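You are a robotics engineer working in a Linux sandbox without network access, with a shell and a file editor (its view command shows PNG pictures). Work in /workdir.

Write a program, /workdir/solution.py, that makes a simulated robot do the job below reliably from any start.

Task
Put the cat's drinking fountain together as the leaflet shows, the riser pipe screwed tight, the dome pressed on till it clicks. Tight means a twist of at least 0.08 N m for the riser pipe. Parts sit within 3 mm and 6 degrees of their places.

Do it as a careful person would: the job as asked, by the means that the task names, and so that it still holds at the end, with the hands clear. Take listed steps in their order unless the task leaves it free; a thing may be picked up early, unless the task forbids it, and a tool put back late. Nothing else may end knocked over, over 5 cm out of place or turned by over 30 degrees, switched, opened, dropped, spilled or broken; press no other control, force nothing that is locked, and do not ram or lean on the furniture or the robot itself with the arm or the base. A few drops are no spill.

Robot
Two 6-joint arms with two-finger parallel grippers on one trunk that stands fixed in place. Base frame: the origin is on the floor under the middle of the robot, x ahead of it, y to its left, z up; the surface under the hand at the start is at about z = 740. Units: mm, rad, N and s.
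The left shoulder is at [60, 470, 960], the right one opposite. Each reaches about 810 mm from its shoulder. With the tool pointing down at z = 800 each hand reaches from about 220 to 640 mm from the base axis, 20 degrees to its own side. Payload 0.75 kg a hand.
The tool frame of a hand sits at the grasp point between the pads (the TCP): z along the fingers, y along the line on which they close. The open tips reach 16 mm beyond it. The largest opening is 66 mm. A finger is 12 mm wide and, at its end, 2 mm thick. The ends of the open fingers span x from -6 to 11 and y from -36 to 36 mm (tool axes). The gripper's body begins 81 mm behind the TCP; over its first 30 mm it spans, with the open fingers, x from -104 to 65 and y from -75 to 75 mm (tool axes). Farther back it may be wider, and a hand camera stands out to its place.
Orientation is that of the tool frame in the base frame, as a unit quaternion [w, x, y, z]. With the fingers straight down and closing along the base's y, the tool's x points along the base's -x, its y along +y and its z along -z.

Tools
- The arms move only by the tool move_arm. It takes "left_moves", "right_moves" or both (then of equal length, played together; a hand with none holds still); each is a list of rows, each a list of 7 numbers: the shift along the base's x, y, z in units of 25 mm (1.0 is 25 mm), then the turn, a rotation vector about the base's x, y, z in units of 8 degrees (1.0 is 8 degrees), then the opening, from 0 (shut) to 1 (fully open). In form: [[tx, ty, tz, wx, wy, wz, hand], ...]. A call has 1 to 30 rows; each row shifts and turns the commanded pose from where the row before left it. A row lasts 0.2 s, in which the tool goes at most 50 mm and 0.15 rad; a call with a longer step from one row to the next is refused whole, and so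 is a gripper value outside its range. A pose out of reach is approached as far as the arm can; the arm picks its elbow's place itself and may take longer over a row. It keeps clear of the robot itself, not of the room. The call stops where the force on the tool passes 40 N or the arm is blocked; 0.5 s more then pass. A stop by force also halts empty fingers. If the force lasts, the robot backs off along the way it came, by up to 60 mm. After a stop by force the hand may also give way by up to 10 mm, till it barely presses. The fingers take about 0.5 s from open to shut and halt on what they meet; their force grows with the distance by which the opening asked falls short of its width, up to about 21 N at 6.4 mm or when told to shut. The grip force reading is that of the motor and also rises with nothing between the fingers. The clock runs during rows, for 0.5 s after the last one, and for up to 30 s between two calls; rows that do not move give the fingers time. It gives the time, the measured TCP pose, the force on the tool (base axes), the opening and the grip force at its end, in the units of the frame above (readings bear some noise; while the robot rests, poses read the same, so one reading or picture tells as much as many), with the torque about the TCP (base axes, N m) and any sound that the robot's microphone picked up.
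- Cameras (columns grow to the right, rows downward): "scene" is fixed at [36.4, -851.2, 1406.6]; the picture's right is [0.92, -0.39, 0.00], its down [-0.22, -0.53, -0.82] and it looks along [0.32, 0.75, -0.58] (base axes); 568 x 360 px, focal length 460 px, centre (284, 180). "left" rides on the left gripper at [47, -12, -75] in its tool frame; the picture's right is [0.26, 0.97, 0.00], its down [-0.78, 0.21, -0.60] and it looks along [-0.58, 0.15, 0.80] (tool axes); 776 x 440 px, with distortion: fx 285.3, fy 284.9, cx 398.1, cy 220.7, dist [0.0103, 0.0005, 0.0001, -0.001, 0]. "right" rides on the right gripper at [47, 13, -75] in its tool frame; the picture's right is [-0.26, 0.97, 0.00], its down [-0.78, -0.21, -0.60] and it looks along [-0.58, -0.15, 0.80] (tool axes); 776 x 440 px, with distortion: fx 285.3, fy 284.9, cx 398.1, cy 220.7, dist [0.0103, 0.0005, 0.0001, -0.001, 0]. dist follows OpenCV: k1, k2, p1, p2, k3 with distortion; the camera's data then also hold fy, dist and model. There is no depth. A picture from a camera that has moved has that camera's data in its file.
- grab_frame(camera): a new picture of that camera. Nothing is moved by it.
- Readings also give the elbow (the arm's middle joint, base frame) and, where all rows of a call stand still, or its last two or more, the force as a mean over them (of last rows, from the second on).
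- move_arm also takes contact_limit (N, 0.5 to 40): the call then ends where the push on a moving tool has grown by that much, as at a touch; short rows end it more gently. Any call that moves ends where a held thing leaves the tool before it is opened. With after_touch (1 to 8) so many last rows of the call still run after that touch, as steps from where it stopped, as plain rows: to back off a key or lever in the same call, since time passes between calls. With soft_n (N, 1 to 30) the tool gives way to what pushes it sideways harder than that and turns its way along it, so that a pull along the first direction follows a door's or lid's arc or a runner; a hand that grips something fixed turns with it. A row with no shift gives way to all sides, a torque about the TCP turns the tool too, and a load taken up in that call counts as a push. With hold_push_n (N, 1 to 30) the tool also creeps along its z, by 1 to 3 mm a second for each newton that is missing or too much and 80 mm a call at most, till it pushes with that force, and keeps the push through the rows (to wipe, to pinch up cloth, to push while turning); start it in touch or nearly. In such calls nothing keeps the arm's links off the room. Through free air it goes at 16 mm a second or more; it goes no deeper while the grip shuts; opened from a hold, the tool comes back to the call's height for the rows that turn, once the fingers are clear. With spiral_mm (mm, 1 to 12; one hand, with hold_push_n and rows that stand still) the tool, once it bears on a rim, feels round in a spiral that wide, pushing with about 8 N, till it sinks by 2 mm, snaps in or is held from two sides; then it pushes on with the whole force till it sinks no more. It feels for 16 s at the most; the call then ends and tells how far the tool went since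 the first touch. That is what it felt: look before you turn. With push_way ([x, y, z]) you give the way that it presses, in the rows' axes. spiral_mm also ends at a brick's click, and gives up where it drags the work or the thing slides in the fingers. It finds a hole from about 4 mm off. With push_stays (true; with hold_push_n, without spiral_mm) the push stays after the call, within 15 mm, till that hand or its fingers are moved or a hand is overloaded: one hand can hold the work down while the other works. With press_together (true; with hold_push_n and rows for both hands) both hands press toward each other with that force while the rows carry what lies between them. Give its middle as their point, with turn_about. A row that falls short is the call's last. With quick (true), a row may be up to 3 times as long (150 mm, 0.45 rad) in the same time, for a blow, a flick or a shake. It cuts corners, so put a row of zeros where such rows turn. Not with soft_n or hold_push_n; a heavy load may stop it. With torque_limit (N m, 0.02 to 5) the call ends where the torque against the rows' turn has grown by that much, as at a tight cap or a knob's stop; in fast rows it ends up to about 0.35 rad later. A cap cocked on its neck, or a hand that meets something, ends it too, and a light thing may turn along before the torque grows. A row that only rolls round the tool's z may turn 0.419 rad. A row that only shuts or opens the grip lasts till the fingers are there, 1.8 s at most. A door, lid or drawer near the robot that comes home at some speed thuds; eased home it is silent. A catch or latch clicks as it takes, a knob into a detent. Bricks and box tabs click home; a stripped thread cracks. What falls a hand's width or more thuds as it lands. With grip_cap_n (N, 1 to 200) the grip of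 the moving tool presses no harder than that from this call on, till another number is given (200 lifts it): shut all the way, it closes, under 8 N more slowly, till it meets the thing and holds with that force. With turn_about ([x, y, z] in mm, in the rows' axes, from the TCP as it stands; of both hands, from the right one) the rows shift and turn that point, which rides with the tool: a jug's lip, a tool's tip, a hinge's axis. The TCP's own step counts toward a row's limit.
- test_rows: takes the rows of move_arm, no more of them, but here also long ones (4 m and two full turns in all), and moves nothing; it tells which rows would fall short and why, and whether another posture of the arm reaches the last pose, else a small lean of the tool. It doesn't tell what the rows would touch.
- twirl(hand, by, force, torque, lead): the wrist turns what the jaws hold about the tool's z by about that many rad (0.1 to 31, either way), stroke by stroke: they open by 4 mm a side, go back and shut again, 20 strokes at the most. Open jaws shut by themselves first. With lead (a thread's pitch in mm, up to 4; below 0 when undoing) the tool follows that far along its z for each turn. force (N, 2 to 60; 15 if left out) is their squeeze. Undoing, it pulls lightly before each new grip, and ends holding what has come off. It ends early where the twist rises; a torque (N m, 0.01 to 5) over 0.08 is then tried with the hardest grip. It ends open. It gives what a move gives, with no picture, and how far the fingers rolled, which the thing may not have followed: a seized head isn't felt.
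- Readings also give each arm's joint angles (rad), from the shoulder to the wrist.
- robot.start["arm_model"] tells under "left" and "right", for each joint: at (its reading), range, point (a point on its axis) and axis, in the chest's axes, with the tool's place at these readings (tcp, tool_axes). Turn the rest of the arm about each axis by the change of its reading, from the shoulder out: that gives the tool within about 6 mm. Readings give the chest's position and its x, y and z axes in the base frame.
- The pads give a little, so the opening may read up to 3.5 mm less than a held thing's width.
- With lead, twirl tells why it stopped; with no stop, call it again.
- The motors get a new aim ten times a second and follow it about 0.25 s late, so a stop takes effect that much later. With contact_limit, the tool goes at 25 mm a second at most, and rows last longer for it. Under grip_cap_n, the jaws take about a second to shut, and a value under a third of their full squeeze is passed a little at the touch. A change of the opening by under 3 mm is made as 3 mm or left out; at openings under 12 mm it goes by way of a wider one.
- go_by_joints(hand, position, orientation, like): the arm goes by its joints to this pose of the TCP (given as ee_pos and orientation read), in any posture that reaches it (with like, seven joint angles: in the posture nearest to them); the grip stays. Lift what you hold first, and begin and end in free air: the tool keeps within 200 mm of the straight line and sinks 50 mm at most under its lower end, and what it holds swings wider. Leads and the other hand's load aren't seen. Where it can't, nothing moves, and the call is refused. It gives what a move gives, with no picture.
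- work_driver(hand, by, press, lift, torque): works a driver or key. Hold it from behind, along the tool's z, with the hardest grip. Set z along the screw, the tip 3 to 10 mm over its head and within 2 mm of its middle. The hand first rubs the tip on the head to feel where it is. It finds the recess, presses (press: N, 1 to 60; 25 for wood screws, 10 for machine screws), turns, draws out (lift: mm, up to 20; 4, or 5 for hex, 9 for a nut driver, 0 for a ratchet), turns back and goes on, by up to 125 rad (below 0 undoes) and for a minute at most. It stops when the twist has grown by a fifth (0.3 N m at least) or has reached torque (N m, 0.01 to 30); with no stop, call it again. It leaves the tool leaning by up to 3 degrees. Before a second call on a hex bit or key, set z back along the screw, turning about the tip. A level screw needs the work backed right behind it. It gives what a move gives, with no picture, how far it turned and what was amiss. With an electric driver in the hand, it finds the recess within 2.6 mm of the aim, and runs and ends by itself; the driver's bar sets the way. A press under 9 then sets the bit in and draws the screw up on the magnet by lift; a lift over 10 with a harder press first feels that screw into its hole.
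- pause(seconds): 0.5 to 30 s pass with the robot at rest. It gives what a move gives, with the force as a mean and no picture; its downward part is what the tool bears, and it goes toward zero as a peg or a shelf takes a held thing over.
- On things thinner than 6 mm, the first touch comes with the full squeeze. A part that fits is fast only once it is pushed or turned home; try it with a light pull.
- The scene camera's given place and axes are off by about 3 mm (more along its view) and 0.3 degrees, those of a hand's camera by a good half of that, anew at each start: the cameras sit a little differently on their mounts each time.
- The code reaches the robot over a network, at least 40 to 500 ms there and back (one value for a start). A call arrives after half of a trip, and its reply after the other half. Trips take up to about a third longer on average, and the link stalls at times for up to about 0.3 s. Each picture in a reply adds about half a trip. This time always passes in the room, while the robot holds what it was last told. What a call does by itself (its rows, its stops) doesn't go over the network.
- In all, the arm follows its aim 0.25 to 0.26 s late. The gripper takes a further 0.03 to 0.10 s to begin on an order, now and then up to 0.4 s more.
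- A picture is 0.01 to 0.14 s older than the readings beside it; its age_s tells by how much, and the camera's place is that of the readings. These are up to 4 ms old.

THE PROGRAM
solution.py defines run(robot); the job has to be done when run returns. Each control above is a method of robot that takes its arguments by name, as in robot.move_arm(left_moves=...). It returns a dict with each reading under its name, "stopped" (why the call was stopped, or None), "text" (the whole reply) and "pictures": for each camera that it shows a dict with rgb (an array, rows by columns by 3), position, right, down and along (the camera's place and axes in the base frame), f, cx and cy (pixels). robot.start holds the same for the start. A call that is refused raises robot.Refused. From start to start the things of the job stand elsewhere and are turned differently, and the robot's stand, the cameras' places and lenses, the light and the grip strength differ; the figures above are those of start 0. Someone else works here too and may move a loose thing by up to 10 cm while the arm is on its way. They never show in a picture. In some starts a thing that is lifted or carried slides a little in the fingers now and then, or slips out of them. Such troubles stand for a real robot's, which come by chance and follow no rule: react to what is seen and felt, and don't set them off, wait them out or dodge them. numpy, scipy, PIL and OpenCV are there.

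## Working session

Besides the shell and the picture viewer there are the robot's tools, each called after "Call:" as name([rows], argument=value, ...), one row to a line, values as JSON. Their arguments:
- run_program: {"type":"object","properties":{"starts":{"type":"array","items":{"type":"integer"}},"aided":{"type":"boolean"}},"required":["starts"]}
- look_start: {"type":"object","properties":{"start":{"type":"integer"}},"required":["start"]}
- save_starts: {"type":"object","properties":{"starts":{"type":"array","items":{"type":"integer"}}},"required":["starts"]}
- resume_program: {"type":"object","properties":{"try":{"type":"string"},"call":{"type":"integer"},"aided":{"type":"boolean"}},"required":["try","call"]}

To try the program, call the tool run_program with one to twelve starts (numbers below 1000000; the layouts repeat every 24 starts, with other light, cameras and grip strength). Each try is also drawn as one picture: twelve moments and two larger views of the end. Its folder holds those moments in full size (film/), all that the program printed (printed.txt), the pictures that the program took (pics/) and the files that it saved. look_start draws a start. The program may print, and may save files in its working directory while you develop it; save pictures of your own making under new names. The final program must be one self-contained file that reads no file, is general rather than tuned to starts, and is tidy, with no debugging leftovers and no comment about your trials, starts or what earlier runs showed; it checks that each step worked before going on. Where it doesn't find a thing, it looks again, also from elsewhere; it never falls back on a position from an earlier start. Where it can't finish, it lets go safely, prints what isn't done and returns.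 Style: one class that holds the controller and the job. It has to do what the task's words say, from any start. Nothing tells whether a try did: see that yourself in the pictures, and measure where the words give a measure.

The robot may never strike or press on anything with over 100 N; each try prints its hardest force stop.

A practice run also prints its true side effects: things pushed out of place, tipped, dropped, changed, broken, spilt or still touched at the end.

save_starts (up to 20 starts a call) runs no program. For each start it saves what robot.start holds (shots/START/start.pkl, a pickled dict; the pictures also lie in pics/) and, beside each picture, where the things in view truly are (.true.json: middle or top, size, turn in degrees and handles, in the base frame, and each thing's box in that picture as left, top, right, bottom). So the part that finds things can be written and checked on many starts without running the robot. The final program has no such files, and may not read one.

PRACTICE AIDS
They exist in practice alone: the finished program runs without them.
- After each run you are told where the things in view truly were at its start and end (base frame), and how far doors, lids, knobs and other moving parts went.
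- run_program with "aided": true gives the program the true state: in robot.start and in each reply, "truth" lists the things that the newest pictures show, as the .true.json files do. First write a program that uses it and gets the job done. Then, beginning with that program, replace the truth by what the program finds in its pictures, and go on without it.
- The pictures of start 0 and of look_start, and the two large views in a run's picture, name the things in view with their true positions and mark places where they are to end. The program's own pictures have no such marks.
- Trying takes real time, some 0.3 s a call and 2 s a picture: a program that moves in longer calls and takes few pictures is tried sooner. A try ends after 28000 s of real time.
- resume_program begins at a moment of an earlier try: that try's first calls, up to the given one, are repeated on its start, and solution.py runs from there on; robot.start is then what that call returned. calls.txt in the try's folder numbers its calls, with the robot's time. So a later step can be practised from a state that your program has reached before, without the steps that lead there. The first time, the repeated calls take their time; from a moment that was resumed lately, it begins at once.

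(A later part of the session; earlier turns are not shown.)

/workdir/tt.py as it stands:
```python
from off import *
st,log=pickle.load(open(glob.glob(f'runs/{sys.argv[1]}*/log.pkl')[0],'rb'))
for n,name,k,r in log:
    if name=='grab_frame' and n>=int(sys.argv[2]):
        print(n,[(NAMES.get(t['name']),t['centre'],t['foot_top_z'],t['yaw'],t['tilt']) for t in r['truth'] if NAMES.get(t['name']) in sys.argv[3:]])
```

Call:
run_program(starts=[1,3,7,22], aided=true)

```text
start 1: the program ran to its end; ended at 632 s after 329 calls; force stops 0; side effects: none; picture: runs/031_start1/film.png
truly, at the start (base frame, mm): fountain basin middle [538.0, -28.0, 771.0], turned -173.0 degrees; water pump middle [535.0, 174.0, 764.0], turned -82.0 degrees; foam block middle [323.0, 194.0, 755.0], turned -2.0 degrees; foam block middle [467.0, 157.0, 759.0], turned -84.0 degrees; filter deck middle [653.0, 257.0, 752.0], turned -90.0 degrees; carbon filter middle [502.0, 350.0, 751.0], turned -93.0 degrees; carbon filter middle [502.0, 273.0, 751.0], turned -87.0 degrees; drinking dish middle [660.0, -343.0, 757.0], turned -92.0 degrees; spacer middle [353.0, -323.0, 751.0], turned 94.0 degrees; cascade saucer middle [511.0, -265.0, 753.0], turned -92.0 degrees; riser pipe middle [483.0, -358.0, 791.0], turned -92.0 degrees; bubbler dome middle [502.0, -429.0, 755.0], turned -92.0 degrees; filter tray middle [585.0, 257.0, 745.0], turned -90.0 degrees; dish tray middle [596.0, -340.0, 749.0], turned -92.0 degrees
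truly, at the end (base frame, mm): fountain basin middle [348.0, -12.0, 771.0], turned -175.0 degrees; filter deck middle [348.0, -13.0, 790.0], turned -175.0 degrees; carbon filter middle [505.0, 353.0, 751.0], turned -89.0 degrees; carbon filter middle [293.0, -19.0, 794.0], turned -175.0 degrees; drinking dish middle [660.0, -343.0, 757.0], turned -92.0 degrees; spacer middle [353.0, -323.0, 751.0], turned 94.0 degrees; cascade saucer middle [511.0, -265.0, 753.0], turned -92.0 degrees; riser pipe middle [348.0, -13.0, 826.0], turned 127.0 degrees; bubbler dome middle [502.0, -429.0, 755.0], turned -92.0 degrees; dish tray middle [596.0, -340.0, 749.0], turned -92.0 degrees; filter tray middle [589.0, 250.0, 745.0], turned -89.0 degrees
9 F [1.1, -0.9, 2.2] t 592.5 
   [310] left saw filter 2:248/1.00 S 32 cam [ 0.  0.  0.  0. -0. -0.]
   [311] left at [482.8 355.3 781.4] miss [-0.3  0.5 -0.6  0.  -0.2 -0.1] gap 60.9 F [0.0, 0.0, 1.4] t 594.8 
   [312] left saw filter 2:281/1.00 S 1 cam [-0.  0. -0.  0. -0. -0.]
   [313] left at [483.5 354.8 768.2] miss [ 0.3  0.2  0.2 -0.1 -0.3  0.1] gap 60.9 F [-2.6, 1.2, 2.5] t 597.2 
   [314] left grip 0 gap 47.6 10.0
   [315] left grip 61 gap 60.6 0.1
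   [316] left at [482.4 355.7 813. ] miss [-0.7  0.8  0.6  0.1  0.4  0.2] gap 60.6 F [-1.0, 0.4, -3.7] t 606.0 
   plan filter 2 left cost 63 lean 0.26 seat [-55.    0.    4.6] 0.0 room 50 1.7
   [317] left at [482.5 355.6 813.1] miss [-0.7  0.9 -0.   0.1  0.2  0.2] gap 65.6 F [1.2, -0.3, 3.1] t 610.0 
   [318] left saw filter 2:244/1.00 S 1 cam [-0.   0.   0.2  0.  -0.  -0. ]
   [319] left at [483.2 354.7 781.8] miss [-0.2  0.7 -0.1 -0.   0.3  0.1] gap 60.6 F [0.8, -0.1, 1.7] t 612.3 
   [320] left saw filter 2:280/0.99 S 1 cam [-0.1 -0.  -0.   0.  -0.  -0. ]
   [321] left at [482.7 355.5 767.3] miss [-1.   1.6 -0.7  0.1 -0.   0.3] gap 60.6 F [1.2, 1.3, 1.7] t 614.6 
   [322] left at [482.6 354.5 767.7] miss [-1.   0.5 -0.3 -0.   0.2 -0.1] gap 60.6 F [-2.8, 1.5, -0.6] t 616.1 
   [323] left grip 0 gap 47.5 10.3
   [324] left grip 61 gap 60.5 0.1
   [325] left at [483.1 353.6 814.1] miss [-0.3  0.5  0.5 -0.1 -0.1  0.2] gap 60.5 F [0.4, -0.8, -3.3] t 624.9 
I can't fit the filter 2
   [326] left grip 66.0 gap 65.5 0.1
   [327] left at [289.8 400.  991.4] miss [-0.2  0.   1.5 -0.1 -0.3  0.1] gap 65.5 F [4.1, -2.2, 0.6] t 629.8 
   [328] right grip 66.0 gap 65.5 0.0
   [329] right at [ 290.8 -401.1  987.7] miss [ 0.8 -1.1 -2.3 -0.2  0.3 -0.3] gap 65.5 F [-3.4, -2.5, -2.4] t 632.1 
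Not done: filter 2, dish, spacer, saucer, dome
      truth deck [348.0, -13.0, 790.0] [782.0, 799.0] -175.0 0 err [-2.2  2.1  1.3] 0.0
      truth filter 1 [293.0, -19.0, 794.0] [786.0, 801.0] -175.0 0 err [-1.9  2.2  2.1] 0.3
      truth filter 2 [505.0, 353.0, 751.0] [744.0, 759.0] -89.0 0 err [-2.5  1.3 -0.2] 0.0
=== end at call 329, t 632.1
[-14.3  -1.3   5.   44.6  -0.9  21.5   0.    0.6  -0.2   5.7  -2.    0.   -1.6  -1.2   0.   -2.    1.5  -1.1  -0.    0.    0.    0.1  -0.1  -0. ] [-1.   0.1 -2.6 -0.2  0.8 -2.9  4.5 12.1  7.   1.3  2.7  3.9]
[-5.3 -0.8 -3.3 15.5 14.6 -2.5  0.  -0.6  0.2  1.6 -2.9  0.  -1.  -0.6 -0.6 -6.2  0.7  0.2  0.   0.  -0.  -0.   0.  -0. ] [ 2.5 -6.6 -2.4 -1.8  3.3 -0.7  5.6 11.4  7.9  1.1  1.   2.6]

start 3: the program ran to its end; ended at 724 s after 413 calls; force stops 0; side effects: none; picture: runs/031_start3/film.png
truly, at the start (base frame, mm): fountain basin middle [580.0, -70.0, 771.0], turned -76.0 degrees; water pump middle [494.0, 125.0, 764.0], turned -77.0 degrees; foam block middle [423.0, 152.0, 759.0], turned -91.0 degrees; foam block middle [427.0, 102.0, 759.0], turned -79.0 degrees; filter deck middle [604.0, 219.0, 752.0], turned -85.0 degrees; carbon filter middle [445.0, 297.0, 751.0], turned -88.0 degrees; carbon filter middle [452.0, 221.0, 751.0], turned -82.0 degrees; drinking dish middle [600.0, -373.0, 757.0], turned -90.0 degrees; spacer middle [483.0, -403.0, 755.0], turned -90.0 degrees; cascade saucer middle [448.0, -301.0, 753.0], turned -90.0 degrees; riser pipe middle [423.0, -395.0, 791.0], turned -90.0 degrees; bubbler dome middle [445.0, -465.0, 755.0], turned -90.0 degrees; dish tray middle [535.0, -373.0, 749.0], turned -90.0 degrees; filter tray middle [536.0, 212.0, 745.0], turned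 -85.0 degrees
truly, at the end (base frame, mm): fountain basin middle [322.0, -13.0, 771.0], turned -86.0 degrees; filter deck middle [323.0, -12.0, 790.0], turned -86.0 degrees; carbon filter middle [319.0, 42.0, 794.0], turned 94.0 degrees; carbon filter middle [327.0, -68.0, 794.0], turned -86.0 degrees; drinking dish middle [323.0, -12.0, 809.0], turned -86.0 degrees; cascade saucer middle [322.0, -13.0, 853.0], turned -55.0 degrees; riser pipe middle [323.0, -13.0, 826.0], turned 136.0 degrees; bubbler dome middle [323.0, -13.0, 874.0], turned -39.0 degrees; dish tray middle [535.0, -373.0, 749.0], turned -90.0 degrees; filter tray middle [529.0, 223.0, 745.0], turned -90.0 degrees
.7 
   [397] right grip 46.6 gap 46.9 0.0
   [398] right at [321.5  -7.7 924.6] miss [-0.1 -0.3  0.2 -0.  -0.1  0.1] gap 46.9 F [0.6, 0.8, -3.5] t 699.7 
   [399] right at [320.2  -8.3 949.8] miss [-1.2 -0.6  0.2  0.1  0.2  0. ] gap 66.1 F [0.7, 0.5, -2.7] t 701.1 
   [400] right saw dish:373/0.87 saucer:101/1.00 dome:67/0.78 S 5 cam [ 0.1  0.   0.2 -0.   0.  -0. ]
      dome off seat [-0.   0.1  1.6 -0.   0.4  0.1]
      truth spacer [322.0, -13.0, 833.0] [822.0, 844.0] -59.0 0 err [-2.   1.6 -0.2] -86.6
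      truth saucer [322.0, -13.0, 853.0] [844.0, 862.0] -55.0 0 err [-2.   1.6  1.2] 89.8
      truth dome [322.0, -13.0, 876.0] [864.0, 887.0] -38.0 0 err [-2.5  1.2  1.8] -78.4
=== press at call 400, t 701.1
   [401] right at [321.3  -8.2 919.7] miss [-0.1  0.2  0.9  0.  -0.1 -0. ] gap 0.0 F [-0.2, -0.7, 2.5] t 703.5 
   [402] right at [321.1  -8.6 907.8] miss [-0.3 -0.2  0.  -0.1 -0.1 -0. ] gap 0.0 F [0.1, 0.5, 2.3] t 705.2 
   [403] right at [321.1  -8.4 904.3] miss [-0.2 -0.1  0.6 -0.1 -0.1 -0. ] gap 0.0 F [3.6, 4.5, 5.8] t 706.8 
   [406] move_arm None ['heard: snap']
   [407] right at [320.4  -9.5 911.8] miss [ -1.   -1.2 -22.   -0.1  -0.   -0. ] gap 0.0 F [-5.1, -8.2, -1.0] t 715.3 
   [408] right at [320.1  -9.7 934. ] miss [-0.3 -0.1 -2.8 -0.4  0.2  0.4] gap 65.8 F [1.4, 2.4, -3.0] t 716.7 
   [409] right saw dish:398/0.87 saucer:109/1.00 dome:72/0.78 S 61 cam [-0.   0.3 -0.1 -0.2  0.1 -0. ]
      dome off seat [ 0.1  0.2  1.1 -0.5  0.6  0. ]
   [410] left grip 66.0 gap 66.1 0.1
   [411] left at [289.5 400.5 987.9] miss [-0.5  0.5 -2.1  0.1  0.6 -0.1] gap 66.1 F [-3.4, 0.1, -2.2] t 719.2 
   [412] right grip 66.0 gap 65.8 0.0
   [413] right at [ 288.  -399.1  989.6] miss [-2.   1.  -0.3  0.1 -0.4  0.2] gap 65.8 F [3.7, 2.1, 1.0] t 723.6 
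The fountain is put together.
      truth spacer [323.0, -12.0, 833.0] [822.0, 844.0] -60.0 0 err [-2.8  0.6 -0.2] -85.5
      truth saucer [322.0, -13.0, 853.0] [844.0, 862.0] -55.0 0 err [-2.   1.4  1.3] 89.9
      truth dome [323.0, -13.0, 874.0] [863.0, 885.0] -39.0 0 err [-3.2  1.3  2.3] -77.3
=== end at call 413, t 723.6
[-20.1  -0.7  -0.5  54.    2.5  34.9   0.    0.   -0.5   6.9  -5.8   0.   -0.2   1.3   1.    1.4   2.    0.7   0.   -0.   -0.   -0.    0.   -0. ] [ 1.8 -3.1 -4.4 -0.3 -2.6 -4.5  4.1 11.8  7.1  1.1  1.7  4.8]
[-9.9 -9.7  8.6 29.   0.9 37.8  0.   0.1 -1.1  5.6  0.8  0.  -0.6 -0.4 -0.4 -3.7  0.2  0.8 -0.   0.   0.  -0.1  0.1 -0. ] [-1.7 -3.2  0.   0.   1.4  3.7  6.5 13.1  7.   1.1  2.7  3.8]

start 7: the program ran to its end; ended at 753 s after 421 calls; force stops 0; side effects: none; picture: runs/031_start7/film.png
truly, at the start (base frame, mm): fountain basin middle [506.0, -53.0, 771.0], turned -100.0 degrees; water pump middle [485.0, 124.0, 764.0], turned -82.0 degrees; foam block middle [308.0, 199.0, 755.0], turned -94.0 degrees; foam block middle [417.0, 107.0, 759.0], turned -84.0 degrees; filter deck middle [603.0, 207.0, 752.0], turned -90.0 degrees; carbon filter middle [452.0, 300.0, 751.0], turned -93.0 degrees; carbon filter middle [452.0, 223.0, 751.0], turned -87.0 degrees; drinking dish middle [600.0, -373.0, 757.0], turned -90.0 degrees; spacer middle [483.0, -403.0, 755.0], turned -90.0 degrees; cascade saucer middle [448.0, -301.0, 753.0], turned -90.0 degrees; riser pipe middle [423.0, -395.0, 791.0], turned -90.0 degrees; bubbler dome middle [445.0, -465.0, 755.0], turned -90.0 degrees; filter tray middle [535.0, 207.0, 745.0], turned -90.0 degrees
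truly, at the end (base frame, mm): fountain basin middle [323.0, -5.0, 771.0], turned -101.0 degrees; filter deck middle [324.0, -4.0, 790.0], turned -101.0 degrees; carbon filter middle [334.0, 50.0, 794.0], turned 79.0 degrees; carbon filter middle [313.0, -59.0, 794.0], turned -101.0 degrees; drinking dish middle [324.0, -4.0, 809.0], turned -101.0 degrees; cascade saucer middle [324.0, -5.0, 853.0], turned -41.0 degrees; riser pipe middle [323.0, -4.0, 826.0], turned 152.0 degrees; bubbler dome middle [323.0, -4.0, 874.0], turned -22.0 degrees; dish tray middle [535.0, -373.0, 749.0], turned -90.0 degrees; filter tray middle [534.0, 211.0, 745.0], turned -92.0 degrees
.4, -3.7] t 732.4 
   [409] right at [324.   -5.  947.8] miss [-0.2 -0.4 -0.5  0.1 -0.   0. ] gap 65.7 F [0.9, 1.5, -3.4] t 733.8 
   [410] right saw dish:320/0.79 saucer:101/1.00 S 2 cam [-0.  -0.1  0.3 -0.  -0.   0. ]
   [410] right saw dome:67/0.64 S 4 cam [ 0.  0. -0.  0. -0. -0.]
      dome off seat [-0.3 -0.   1.4 -0.8  0.2  0.1]
      truth spacer [323.0, -4.0, 833.0] [822.0, 844.0] -42.0 0 err [ 1.5 -2.2 -0.1] -88.5
      truth saucer [324.0, -5.0, 853.0] [844.0, 862.0] -41.0 0 err [ 0.4 -2.5  0.9] -89.6
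      truth dome [323.0, -4.0, 876.0] [864.0, 887.0] -22.0 0 err [ 0.9 -2.9  1.6] -79.7
=== press at call 410, t 733.8
   [411] right at [324.1  -3.3 913.6] miss [-0.8 -0.5 -4.9 -0.7  0.3  0.1] gap 0.0 F [-5.3, -8.9, -1.0] t 736.4 
   [412] right at [324.6  -2.2 907.4] miss [-0.2  0.6 -0.2  0.  -0.1  0.1] gap 0.0 F [5.2, 10.3, -0.1] t 738.1 
   [413] right at [324.5  -3.3 905.8] miss [-0.3 -0.5  2.2 -0.1  0.1  0.3] gap 0.0 F [-3.6, -5.1, -0.8] t 739.7 
   [414] move_arm None ['heard: snap']
   [415] right at [325.8  -2.2 922.2] miss [  1.    0.5 -11.4   0.3  -0.2  -0.2] gap 0.0 F [1.2, 2.5, -2.3] t 743.9 
   [416] right at [325.5  -2.8 945.9] miss [-0.3 -0.6 -1.2 -0.3  0.2  0. ] gap 65.9 F [1.3, 0.3, -3.1] t 745.4 
   [417] right saw dish:335/0.79 saucer:103/1.00 S 4 cam [-0.1 -0.1 -0.1 -0.1  0.   0. ]
   [417] right saw dome:68/0.63 S 2 cam [-0.   0.1  0.1  0.  -0.   0. ]
      dome off seat [-0.4 -0.4  1.1 -1.1  0.3  0.2]
   [418] left grip 66.0 gap 65.9 0.0
   [419] left at [287.5 401.3 987.4] miss [-2.5  1.3 -2.6  0.1  0.6  0. ] gap 65.9 F [-3.4, 1.4, -2.4] t 748.2 
   [420] right grip 66.0 gap 65.9 0.1
   [421] right at [ 287.5 -399.9  992.7] miss [-2.6 -0.   2.9 -0.   0.1  0.3] gap 65.9 F [4.0, 2.2, 0.5] t 752.6 
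The fountain is put together.
      truth spacer [323.0, -5.0, 833.0] [822.0, 844.0] -42.0 0 err [ 1.6 -1.  -0.1] -88.5
      truth saucer [324.0, -5.0, 853.0] [844.0, 862.0] -41.0 0 err [ 0.5 -2.4  1. ] -89.7
      truth dome [323.0, -4.0, 874.0] [863.0, 885.0] -22.0 0 err [ 1.  -3.   2.2] -79.6
=== end at call 421, t 752.6
[  5.6  -1.9  -4.5 -24.7 -10.8  62.3   0.    0.1  -0.5  -2.4  -4.1   0.   -0.3  -0.4  -0.4  -2.1   0.3  -1.   -0.    0.   -0.    0.   -0.    0. ] [-0.3 -6.8 -6.7  4.6  3.6 -5.8  4.1 12.6  9.6  4.   4.7  2.6]
[ 17.9  -0.2  -2.8 -52.1  -0.6 -73.4   0.    0.5  -0.4  -0.1  -2.3   0.   -0.   -0.7  -0.7   0.6  -1.    1.1  -0.   -0.    0.   -0.   -0.    0. ] [-0.8 -1.   0.8  0.  -6.4  0.4  7.  12.3  8.8  1.8  2.5  3.3]

start 22: the program ran to its end; ended at 924 s after 464 calls; force stops 0; side effects: none; picture: runs/031_start22/film.png
truly, at the start (base frame, mm): fountain basin middle [552.0, -64.0, 771.0], turned -6.0 degrees; water pump middle [485.0, 92.0, 764.0], turned -82.0 degrees; foam block middle [287.0, 167.0, 755.0], turned 19.0 degrees; foam block middle [416.0, 75.0, 759.0], turned -84.0 degrees; filter deck middle [603.0, 174.0, 752.0], turned -90.0 degrees; carbon filter middle [452.0, 268.0, 751.0], turned -93.0 degrees; carbon filter middle [472.0, 187.0, 751.0], turned 80.0 degrees; drinking dish middle [605.0, -391.0, 757.0], turned -92.0 degrees; spacer middle [249.0, -404.0, 751.0], turned -1.0 degrees; cascade saucer middle [455.0, -314.0, 753.0], turned -92.0 degrees; riser pipe middle [427.0, -408.0, 791.0], turned -92.0 degrees; bubbler dome middle [447.0, -478.0, 755.0], turned -92.0 degrees; filter tray middle [535.0, 175.0, 745.0], turned -90.0 degrees
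truly, at the end (base frame, mm): fountain basin middle [328.0, 10.0, 771.0], turned -5.0 degrees; filter deck middle [329.0, 11.0, 790.0], turned 175.0 degrees; carbon filter middle [274.0, 15.0, 794.0], turned 174.0 degrees; carbon filter middle [385.0, 6.0, 794.0], turned -5.0 degrees; drinking dish middle [329.0, 11.0, 809.0], turned -5.0 degrees; spacer middle [329.0, 11.0, 833.0], turned -89.0 degrees; cascade saucer middle [328.0, 11.0, 853.0], turned -64.0 degrees; riser pipe middle [329.0, 10.0, 826.0], turned 142.0 degrees; bubbler dome middle [329.0, 10.0, 874.0], turned -21.0 degrees; dish tray middle [539.0, -389.0, 749.0], turned -92.0 degrees; filter tray middle [532.0, 195.0, 745.0], turned -97.0 degrees
grip 46.6 gap 46.2 0.0
   [449] right at [331.   12.1 922.2] miss [-0.1 -0.5 -1.6 -0.4  0.2 -0.1] gap 46.2 F [-0.1, 0.8, -3.3] t 897.3 
   [450] right at [328.9   8.2 947.9] miss [ 0.2 -0.   0.8  0.   0.  -0. ] gap 66.0 F [0.3, 0.5, -2.8] t 898.9 
   [451] right saw dish:388/0.86 saucer:101/1.00 dome:67/0.79 S 13 cam [-0.1  0.   0.1  0.  -0.   0. ]
      dome off seat [-0.4 -0.8  1.4 -0.1  0.2  0.2]
      truth spacer [329.0, 11.0, 833.0] [822.0, 844.0] -89.0 0 err [-0.9 -2.8  1.1] -6.5
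      truth saucer [329.0, 11.0, 853.0] [844.0, 862.0] -64.0 0 err [-1.1 -3.3  1.5] 88.7
      truth dome [329.0, 10.0, 875.0] [864.0, 887.0] -21.0 0 err [-1.4 -2.5  1.6] 75.8
=== press at call 451, t 898.9
   [452] right at [331.2  10.6 919.9] miss [ 1.2 -0.1  1.3  0.2 -0.1 -0.2] gap 0.0 F [0.6, -0.5, 3.1] t 901.7 
   [453] right at [331.   10.1 907.9] miss [ 1.  -0.6  0.3  0.2 -0.1 -0.2] gap 0.0 F [1.3, 1.6, 2.1] t 903.9 
   [454] right at [330.3   9.4 904.7] miss [ 0.3 -1.3  1.  -0.2  0.1 -0.2] gap 0.0 F [-2.7, -5.8, 3.1] t 905.6 
   [457] move_arm None ['heard: snap']
   [458] right at [330.5  10.6 908.8] miss [  0.4  -0.1 -24.8  -0.   -0.    0. ] gap 0.0 F [-3.7, -5.1, -1.0] t 914.9 
   [459] right at [330.4   9.9 931.6] miss [-0.1 -0.7 -2.2 -0.4  0.2 -0. ] gap 65.6 F [-0.5, -1.2, -3.6] t 916.5 
   [460] right saw dish:391/0.88 saucer:111/1.00 dome:73/0.82 S 10 cam [ 0.3 -0.1  0.2  0.   0.   0. ]
      dome off seat [-0.2 -0.8  0.4 -0.4  0.7  0. ]
   [461] left grip 66.0 gap 66.0 0.0
   [462] left at [289.3 400.6 987.8] miss [-0.7  0.5 -2.2  0.   0.3  0. ] gap 66.0 F [-4.8, 2.3, -2.4] t 919.6 
   [463] right grip 66.0 gap 65.6 0.1
   [464] right at [ 287.1 -398.   989.7] miss [-2.6  2.  -0.  -0.1 -0.3  0.2] gap 65.6 F [3.6, 0.8, 0.5] t 924.3 
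The fountain is put together.
      truth spacer [329.0, 11.0, 833.0] [822.0, 844.0] -89.0 0 err [-1.2 -2.8  1.2] -6.4
      truth saucer [328.0, 11.0, 853.0] [844.0, 862.0] -64.0 0 err [-0.4 -3.2  1.5] 88.7
      truth dome [329.0, 10.0, 874.0] [863.0, 885.0] -21.0 0 err [-1.4 -2.4  1.7] 75.6
=== end at call 464, t 924.3
[-19.5   4.5  -5.2  32.4 -12.5 -21.2   0.    0.4  -2.2 -11.5  -9.6   0.    1.4   0.4   0.8  -0.8  -2.1  -1.5  -0.   -0.1   0.   -0.    0.    0. ] [ 0.  -8.3  3.2 -0.7 -0.6 -0.7  5.3 12.8  9.   3.6  2.1  7. ]
[-17.8  -3.1  -0.6  27.9  32.7  26.6   0.    0.5  -1.2  -4.  -11.3   0.    0.6  -1.2  -0.2   0.5   4.6   1.7   0.   -0.    0.    0.    0.    0. ] [-2.7 -1.8 -0.5  3.4 -0.6 -5.2  5.4 14.9  4.8  1.1  1.   4.6]
```

```bash
cd /workdir; for s in 1 3 7 22; do echo "--- $s"; grep -E "^===|NOT SEEN|STOPPED|slipped|can't|move_arm|Traceback" runs/031_start$s/printed.txt | cut -c1-200; done
```

```text
--- 1
=== basin at call 18, t 37.7
=== pump at call 30, t 62.9
=== put pump at call 40, t 82.9
=== foam 1 at call 54, t 107.5
=== put foam 1 at call 64, t 127.4
=== foam 2 at call 78, t 152.5
   [81] NOT SEEN foam 2
   [110] NOT SEEN foam 2
=== put foam 2 at call 121, t 233.6
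=== pipe at call 136, t 262.2
=== put pipe at call 147, t 284.1
=== deck at call 227, t 442.0
=== put deck at call 239, t 467.4
=== filter 1 at call 267, t 508.4
=== put filter 1 at call 277, t 527.2
=== filter 2 at call 291, t 551.0
   [298] move_arm stopped in row 7 (left hand): the held thing left the tool; the commanded pose is now the measured one ['stopped in row 7 (left hand): the held thing left the tool; the commanded pos
the filter 2 slipped out of the fingers
I can't fit the filter 2
=== end at call 329, t 632.1
--- 3
=== basin at call 18, t 36.7
=== pump at call 30, t 61.7
=== put pump at call 42, t 87.1
=== foam 1 at call 56, t 110.0
=== put foam 1 at call 68, t 130.9
=== foam 2 at call 82, t 154.2
=== put foam 2 at call 96, t 181.4
=== pipe at call 110, t 203.4
=== put pipe at call 120, t 220.8
=== deck at call 196, t 368.4
=== put deck at call 210, t 395.1
=== filter 1 at call 236, t 431.5
=== put filter 1 at call 248, t 452.5
=== filter 2 at call 263, t 477.7
=== put filter 2 at call 275, t 500.8
=== dish at call 289, t 521.8
=== put dish at call 301, t 546.7
=== spacer at call 323, t 578.7
=== put spacer at call 333, t 596.2
=== saucer at call 351, t 624.7
=== put saucer at call 360, t 639.9
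=== dome at call 378, t 666.1
=== put dome at call 387, t 681.6
   [395] NOT SEEN dome
=== press at call 400, t 701.1
   [406] move_arm None ['heard: snap']
=== end at call 413, t 723.6
--- 7
=== basin at call 21, t 45.3
=== pump at call 36, t 74.5
=== put pump at call 46, t 94.0
=== foam 1 at call 60, t 116.5
=== put foam 1 at call 72, t 139.2
=== foam 2 at call 87, t 166.7
=== put foam 2 at call 98, t 185.2
=== pipe at call 113, t 212.2
=== put pipe at call 124, t 230.8
=== deck at call 190, t 367.8
=== put deck at call 204, t 395.4
=== filter 1 at call 228, t 431.1
=== put filter 1 at call 238, t 448.0
=== filter 2 at call 252, t 470.5
=== put filter 2 at call 261, t 486.5
=== dish at call 276, t 513.1
=== put dish at call 290, t 543.2
=== spacer at call 312, t 576.8
=== put spacer at call 323, t 596.6
=== saucer at call 343, t 628.1
=== put saucer at call 352, t 644.2
=== dome at call 388, t 698.4
=== put dome at call 397, t 714.4
=== press at call 410, t 733.8
   [414] move_arm None ['heard: snap']
=== end at call 421, t 752.6
--- 22
=== basin at call 18, t 40.5
=== pump at call 45, t 106.8
=== put pump at call 56, t 129.2
=== foam 1 at call 70, t 155.9
=== put foam 1 at call 79, t 173.3
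=== foam 2 at call 93, t 199.0
=== put foam 2 at call 107, t 231.5
=== put foam 2 at call 132, t 282.4
=== pipe at call 146, t 307.0
=== put pipe at call 157, t 329.7
=== deck at call 245, t 509.9
=== put deck at call 257, t 539.0
=== filter 1 at call 283, t 582.9
=== put filter 1 at call 295, t 608.0
=== filter 2 at call 309, t 633.7
=== put filter 2 at call 321, t 658.1
=== dish at call 335, t 684.1
=== put dish at call 347, t 712.5
=== spacer at call 375, t 760.1
=== put spacer at call 384, t 777.8
=== saucer at call 402, t 810.3
=== put saucer at call 411, t 827.9
=== dome at call 429, t 858.6
=== put dome at call 438, t 876.3
=== press at call 451, t 898.9
   [457] move_arm None ['heard: snap']
=== end at call 464, t 924.3
```

View /workdir/runs/031_start3/film.png

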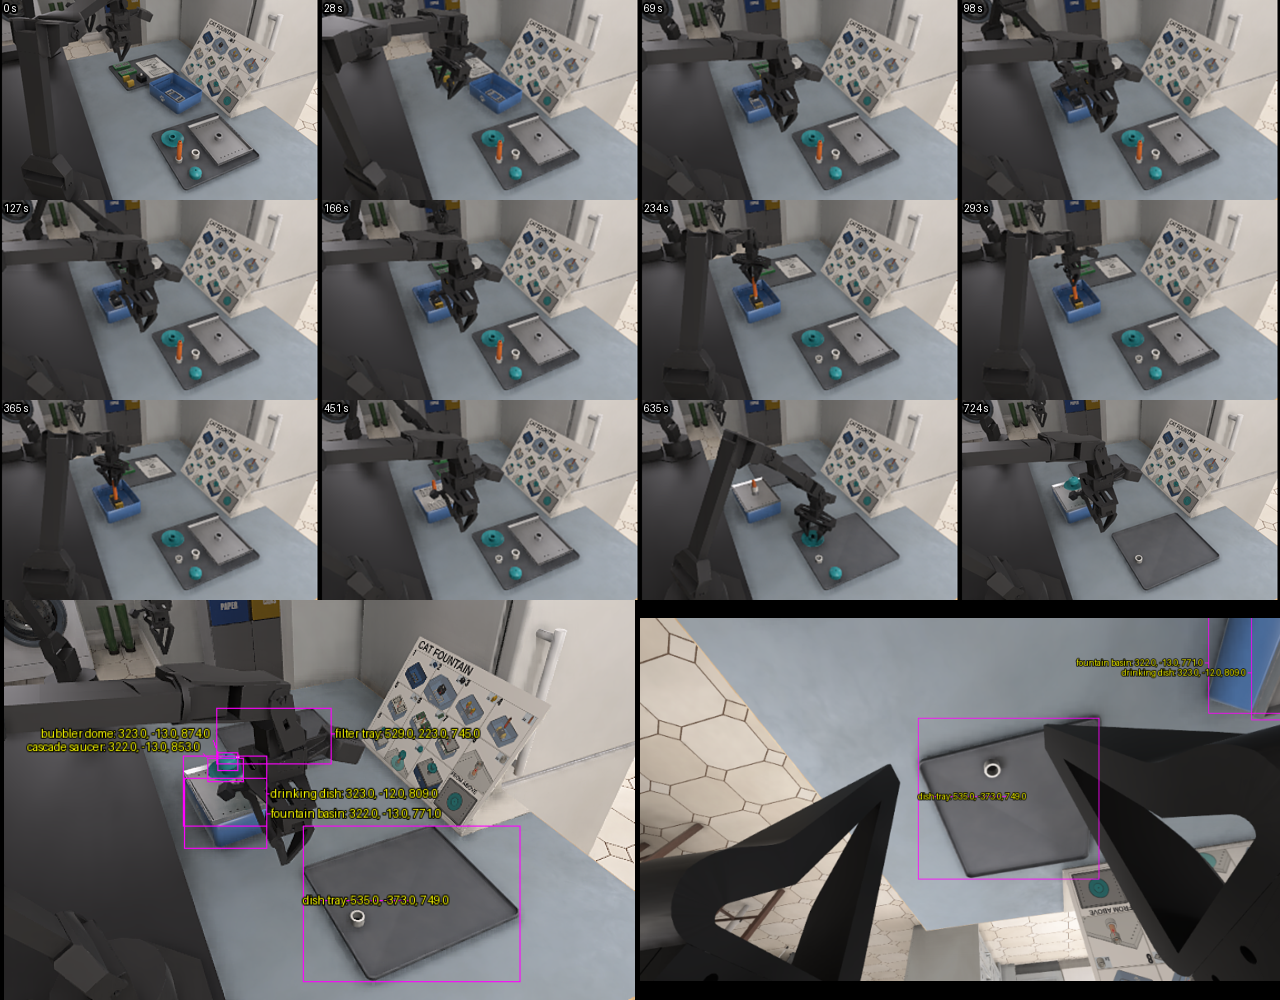

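```bash
cd /workdir; sed -n '/=== foam 2 at/,/=== put foam 2/p' runs/031_start1/printed.txt | cut -c1-220; sed -n '/=== filter 2 at/,/\[311\]/p' runs/031_start1/printed.txt | cut -c1-320; OMP_NUM_THREADS=1 python tt.py 031_start1 290 filter | head -12
```

```text
=== foam 2 at call 78, t 152.5
   plan foam 2 right cost 61 lean 0.4 seat [-34.5   0.    6. ] 3.14 room 8.7 5.8
   [79] left at [290.  398.5 992.5] miss [-0.1 -1.4  2.3 -0.2 -0.6  0.1] gap 66.0 F [4.1, -1.9, 0.7] t 157.8 
   [80] right at [510.1 -31.2 820.5] miss [ 3.2 -1.   1.7  0.1 -0.2 -0.3] gap 66.0 F [-10.2, -10.1, 0.7] t 163.1 
   [81] NOT SEEN foam 2
   [82] right at [488.8 -45.8 945. ] miss [ 2.7  1.   1.2  0.1 -0.3 -0.3] gap 66.0 F [7.8, 6.1, 0.0] t 166.5 
   [83] right saw basin:72/0.69 filter 1:71/0.87 S 1 cam [-0.1  0.   0.1  0.1 -0.  -0.1]
   [84] right at [ 289.5 -398.4  991.6] miss [-0.4  1.6  1.7  0.2 -0.7  0.1] gap 66.0 F [5.3, 2.2, 0.6] t 171.2 
   [85] left at [299.8 270.  998.7] miss [-0.2  0.  -1.3  0.1  0.1 -0.1] gap 66.0 F [-3.2, 3.3, -1.7] t 173.3 
   [86] left saw basin:15/1.00 deck:285/0.89 filter 1:89/1.00 filter 2:86/0.98 S 2 cam [-0.4  0.3 -0.3  0.1 -0.  -0. ]
   [87] left at [369.6 270.2 997.9] miss [-0.4  0.2 -2.1  0.3  0.5 -0. ] gap 0.0 F [-5.3, 3.6, -1.1] t 175.8 
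   [88] left saw basin:78/0.77 filter 2:35/1.00 S 0 cam [-0.   0.1 -0.1  0.   0.   0. ]
   [89] left at [489.7 270.  990.7] miss [-0.4  0.1  0.6  0.   0.1 -0.1] gap 0.0 F [-8.0, 2.9, -2.7] t 178.6 
   [90] left saw deck:19/1.00 filter 1:122/0.98 filter 2:118/0.99 S 2 cam [ 0.2 -0.   0.5 -0.  -0.  -0. ]
   [91] left at [379.6  89.4 981.6] miss [-0.4 -0.6  1.8 -0.1 -0.3 -0.1] gap 65.6 F [-7.1, 7.9, -1.9] t 182.1 
   [92] left saw basin:150/0.71 deck:23/0.91 filter 1:93/0.99 filter 2:82/0.96 pump:29/0.97 S 2 cam [-0.  -0.3 -0.  -0.  -0.1  0. ]
   [93] left at [290.2 398.6 993.2] miss [ 0.3 -1.6  3.4 -0.1 -0.7 -0.2] gap 65.6 F [3.9, -2.0, 1.4] t 186.1 
   [94] right at [ 300.6 -270.5  998.6] miss [ 0.6 -0.5 -1.4 -0.3  0.2 -0.1] gap 66.0 F [-4.3, -3.6, -2.0] t 188.2 
   [95] right saw basin:24/0.79 saucer:64/1.00 pipe:41/0.85 spacer:52/0.88 S 0 cam [ 0.2  0.1 -0.1 -0.   0.  -0. ]
   [96] right at [ 369.2 -271.   998.8] miss [-0.8 -1.  -1.2  0.  -0.   0.2] gap 0.0 F [-5.8, -3.0, -2.0] t 190.7 
   [97] right saw basin:70/0.91 dome:32/0.97 spacer:57/0.89 S 1 cam [ 0.4  0.   0.2 -0.  -0.  -0. ]
   [98] right at [ 488.1 -270.9  990.1] miss [-1.8 -0.9  0.1  0.1  0.   0.1] gap 0.0 F [-8.7, -4.3, -2.0] t 193.5 
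   [99] right saw dish:90/0.71 saucer:87/1.00 pipe:37/0.86 dome:35/0.94 S 2 cam [ 0.3  0.1 -0.2  0.  -0.  -0. ]
   [100] right at [379.6 -91.  980.6] miss [-0.1 -1.1  0.6  0.1  0.1  0.1] gap 65.9 F [-7.7, -9.4, -3.1] t 196.8 
   [101] right saw basin:151/0.81 dish:98/0.95 saucer:60/1.00 pipe:42/0.86 dome:20/0.95 pump:38/0.82 S 4 cam [-0.1  0.1  0.3  0.  -0.   0.1]
   [102] right at [ 288.1 -400.9  991.1] miss [-1.9 -0.8  1.3 -0.1 -0.4  0. ] gap 65.9 F [4.6, 3.3, 1.2] t 200.8 
   [103] left at [240.1 269.6 997.4] miss [ 0.2 -0.5 -2.6  0.1  0.4 -0.1] gap 0.0 F [-2.2, 3.7, -2.4] t 202.9 
   [104] left saw basin:80/0.76 S 3 cam [-0.3  0.3 -0.6  0.1  0.1 -0. ]
   [105] left at [ 529.3  270.2 1002.1] miss [-0.9  0.5  1.9 -0.   0.   0.1] gap 0.0 F [-7.7, 3.7, -2.5] t 206.6 
   [106] left saw deck:239/1.00 filter 1:39/1.00 filter 2:37/1.00 S 3 cam [ 0.3  0.1  0.2 -0.  -0.  -0. ]
   [107] left at [329.6 429.7 982.1] miss [-0.3 -0.3  2.3  0.  -1.  -0.1] gap 66.0 F [5.6, -1.5, 0.9] t 210.2 
   [108] left saw deck:107/0.95 filter 2:82/1.00 S 2 cam [-0.4  0.2  0.1 -0.  -0.1 -0.1]
   [108] left saw foam 2:21/0.86 S 0 cam [ 0.1  0.   0.1 -0.   0.  -0. ]
   plan foam 2 left cost 24 lean 0.0 seat [-34.5   0.    6. ] 3.14 room 50 4.9
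   [109] left at [326.4 195.2 816.6] miss [ 1.3 -0.5  0.8 -0.3 -0.1 -0.2] gap 66.0 F [0.8, -0.5, 3.2] t 214.8 
   [110] left saw filter 1:109/1.00 filter 2:29/0.93 S 1 cam [-0.5  0.6 -0.1  0.   0.   0.1]
   [110] NOT SEEN foam 2
   [111] left at [326.9 197.6 942.1] miss [ 1.8  1.8  1.1 -0.1 -0.2  0.2] gap 66.0 F [0.7, 0.3, -4.1] t 218.1 
   [112] left saw basin:46/0.52 deck:292/0.96 filter 1:96/1.00 filter 2:47/1.00 S 2 cam [-0.4 -0.  -0.3  0.1 -0.  -0. ]
   [112] left saw foam 2:27/0.96 S 0 cam [-0. -0. -0.  0. -0.  0.]
   plan foam 2 left cost 23 lean 0.0 seat [-34.5   0.    6. ] 3.14 room 50 4.9
   [113] left at [344.6 282.6 815.6] miss [-0.2 -1.3 -0.5 -0.1  0.1 -0.3] gap 66.0 F [0.7, -1.6, 2.6] t 222.1 
   [114] left saw filter 1:126/1.00 filter 2:122/1.00 foam 2:55/1.00 S 3 cam [ 0.   0.4 -0.1  0.  -0.1  0. ]
   [115] left at [344.9 283.6 784.8] miss [ 0.2 -0.1 -0.3  0.2  0.1  0.2] gap 49.0 F [0.4, -0.3, 2.1] t 224.5 
   [116] left saw filter 1:126/1.00 filter 2:106/1.00 foam 2:72/1.00 S 3 cam [ 0.1  0.1 -0.3  0.  -0.1  0. ]
   [117] left at [345.2 283.  771.3] miss [ 0.5 -0.6  0.   0.2  0.1  0.2] gap 49.0 F [0.7, -0.8, 2.7] t 226.9 
   [118] left grip 0 gap 29.3 4.8
   [119] left at [345.9 282.5 796.6] miss [ 1.1 -0.8  0.8 -0.1 -0.1 -0.1] gap 29.1 F [-0.6, 0.5, -3.9] t 231.6 
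   [120] left at [347.2 282.5 827.9] miss [ 1.4 -0.   1.3  0.1 -0.1  0.1] gap 29.1 F [0.4, 1.3, -4.1] t 233.6 
   [121] left saw filter 1:93/1.00 filter 2:65/1.00 foam 2:48/0.88 S 4 cam [-0.   0.1  0.1  0.  -0.  -0. ]
      truth pump [348.0, -13.0, 766.0] [746.0, 787.0] 5.0 0 err [-2.6  0.8  0.8] 0.5
      truth foam 1 [383.0, -8.0, 761.0] [746.0, 776.0] 5.0 0 err [-2.3  0.8  1.5] 0.3
      truth foam 2 [345.0, 281.0, 812.0] [797.0, 827.0] -1.0 0 err [-2.2 -0.1  0.7] 0.5
=== put foam 2 at call 121, t 233.6
=== filter 2 at call 291, t 551.0
   plan filter 2 left cost 63 lean 0.26 seat [-55.    0.    4.6] 0.0 room 50 1.6
   [292] left at [478.8 351.4 812.7] miss [-1.8 -1.4 -0.9  0.3  0.  -0.3] gap 66.0 F [1.1, 1.0, 2.3] t 557.3 
   [293] left saw filter 2:244/1.00 S 2 cam [ 0.   0.1  0.3  0.  -0.1 -0. ]
   [294] left at [479.  352.  781.4] miss [-1.8 -0.6 -0.5 -0.   0.3 -0.4] gap 61.0 F [-0.7, -1.6, 2.8] t 559.6 
   [295] left saw filter 2:280/1.00 S 1 cam [-0.   0.  -0.1  0.  -0.   0. ]
   [296] left at [481.3 351.6 768.8] miss [ 0.5 -0.7  0.8 -0.1 -0.2 -0.1] gap 61.0 F [-3.9, 0.7, 5.0] t 561.9 
   [297] left grip 0 gap 44.5 9.3
   [298] move_arm stopped in row 7 (left hand): the held thing left the tool; the commanded pose is now the measured one ['stopped in row 7 (left hand): the held thing left the tool; the commanded pose is now the measured one']
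the filter 2 slipped out of the fingers
   [299] left at [ 299.6  270.2 1001.1] miss [-0.4  0.3  1.2 -0.1 -0.1 -0.2] gap 66.0 F [1.2, 0.1, -2.6] t 570.5 
   [300] left saw basin:17/0.88 S 0 cam [-0.1  0.1 -0.   0.   0.  -0. ]
   [300] left saw filter 2:86/0.99 S 0 cam [-0.  0.  0.  0. -0. -0.]
   plan filter 2 left cost 62 lean 0.26 seat [-55.    0.    4.6] 0.0 room 50 1.6
   [301] left at [483.1 357.2 811.2] miss [-0.8  0.1 -1.9  0.2  0.2 -0.3] gap 66.0 F [0.4, 0.2, 3.6] t 575.1 
   [302] left saw filter 2:247/1.00 S 3 cam [ 0.1  0.2  0.4  0.  -0.1 -0. ]
   [303] left at [483.1 356.3 781. ] miss [-0.6  0.4 -1.   0.1 -0.2  0.1] gap 62.0 F [0.9, 0.1, 2.4] t 577.4 
   [304] left saw filter 2:281/0.99 S 1 cam [-0.  0.  0.  0. -0. -0.]
   [305] left at [483.7 355.2 767.3] miss [ 0.  -0.8 -0.8 -0.   0.3  0. ] gap 62.0 F [-4.3, 1.2, 2.8] t 579.7 
   [306] left grip 0 gap 47.9 9.8
   [307] left grip 61 gap 60.9 0.1
   [308] left at [485.2 356.5 811.6] miss [-0.7 -0.4 -0.5 -0.   0.1 -0.4] gap 60.9 F [0.1, -0.3, -4.2] t 588.5 
   plan filter 2 left cost 62 lean 0.26 seat [-55.    0.    4.6] 0.0 room 50 1.7
   [309] left at [484.  356.2 812.2] miss [ 0.3  0.2 -0.8 -0.2  0.2  0. ] gap 65.9 F [1.1, -0.9, 2.2] t 592.5 
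   [310] left saw filter 2:248/1.00 S 32 cam [ 0.  0.  0.  0. -0. -0.]
   [311] left at [482.8 355.3 781.4] miss [-0.3  0.5 -0.6  0.  -0.2 -0.1] gap 60.9 F [0.0, 0.0, 1.4] t 594.8 
291 [('filter', [502.0, 350.0, 751.0], [744.0, 759.0], -93.0, 0), ('filter', [293.0, -19.0, 794.0], [786.0, 801.0], -175.0, 0)]
293 [('filter', [502.0, 350.0, 751.0], [744.0, 759.0], -93.0, 0), ('filter', [293.0, -19.0, 794.0], [786.0, 801.0], -175.0, 0)]
295 [('filter', [502.0, 350.0, 751.0], [744.0, 759.0], -93.0, 0), ('filter', [293.0, -19.0, 794.0], [786.0, 801.0], -175.0, 0)]
300 [('filter', [505.0, 354.0, 751.0], [744.0, 759.0], -92.0, 0), ('filter', [293.0, -19.0, 794.0], [786.0, 801.0], -175.0, 0)]
302 [('filter', [505.0, 354.0, 751.0], [744.0, 759.0], -92.0, 0), ('filter', [293.0, -19.0, 794.0], [786.0, 801.0], -175.0, 0)]
304 [('filter', [505.0, 354.0, 751.0], [744.0, 759.0], -92.0, 0), ('filter', [293.0, -19.0, 794.0], [786.0, 801.0], -175.0, 0)]
310 [('filter', [504.0, 354.0, 751.0], [744.0, 759.0], -89.0, 0), ('filter', [293.0, -19.0, 794.0], [786.0, 801.0], -175.0, 0)]
312 [('filter', [504.0, 354.0, 751.0], [744.0, 759.0], -89.0, 0), ('filter', [293.0, -19.0, 794.0], [786.0, 801.0], -175.0, 0)]
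318 [('filter', [505.0, 353.0, 751.0], [744.0, 759.0], -89.0, 0), ('filter', [293.0, -19.0, 794.0], [786.0, 801.0], -175.0, 0)]
320 [('filter', [505.0, 353.0, 751.0], [744.0, 759.0], -89.0, 0), ('filter', [293.0, -19.0, 794.0], [786.0, 801.0], -175.0, 0)]
```

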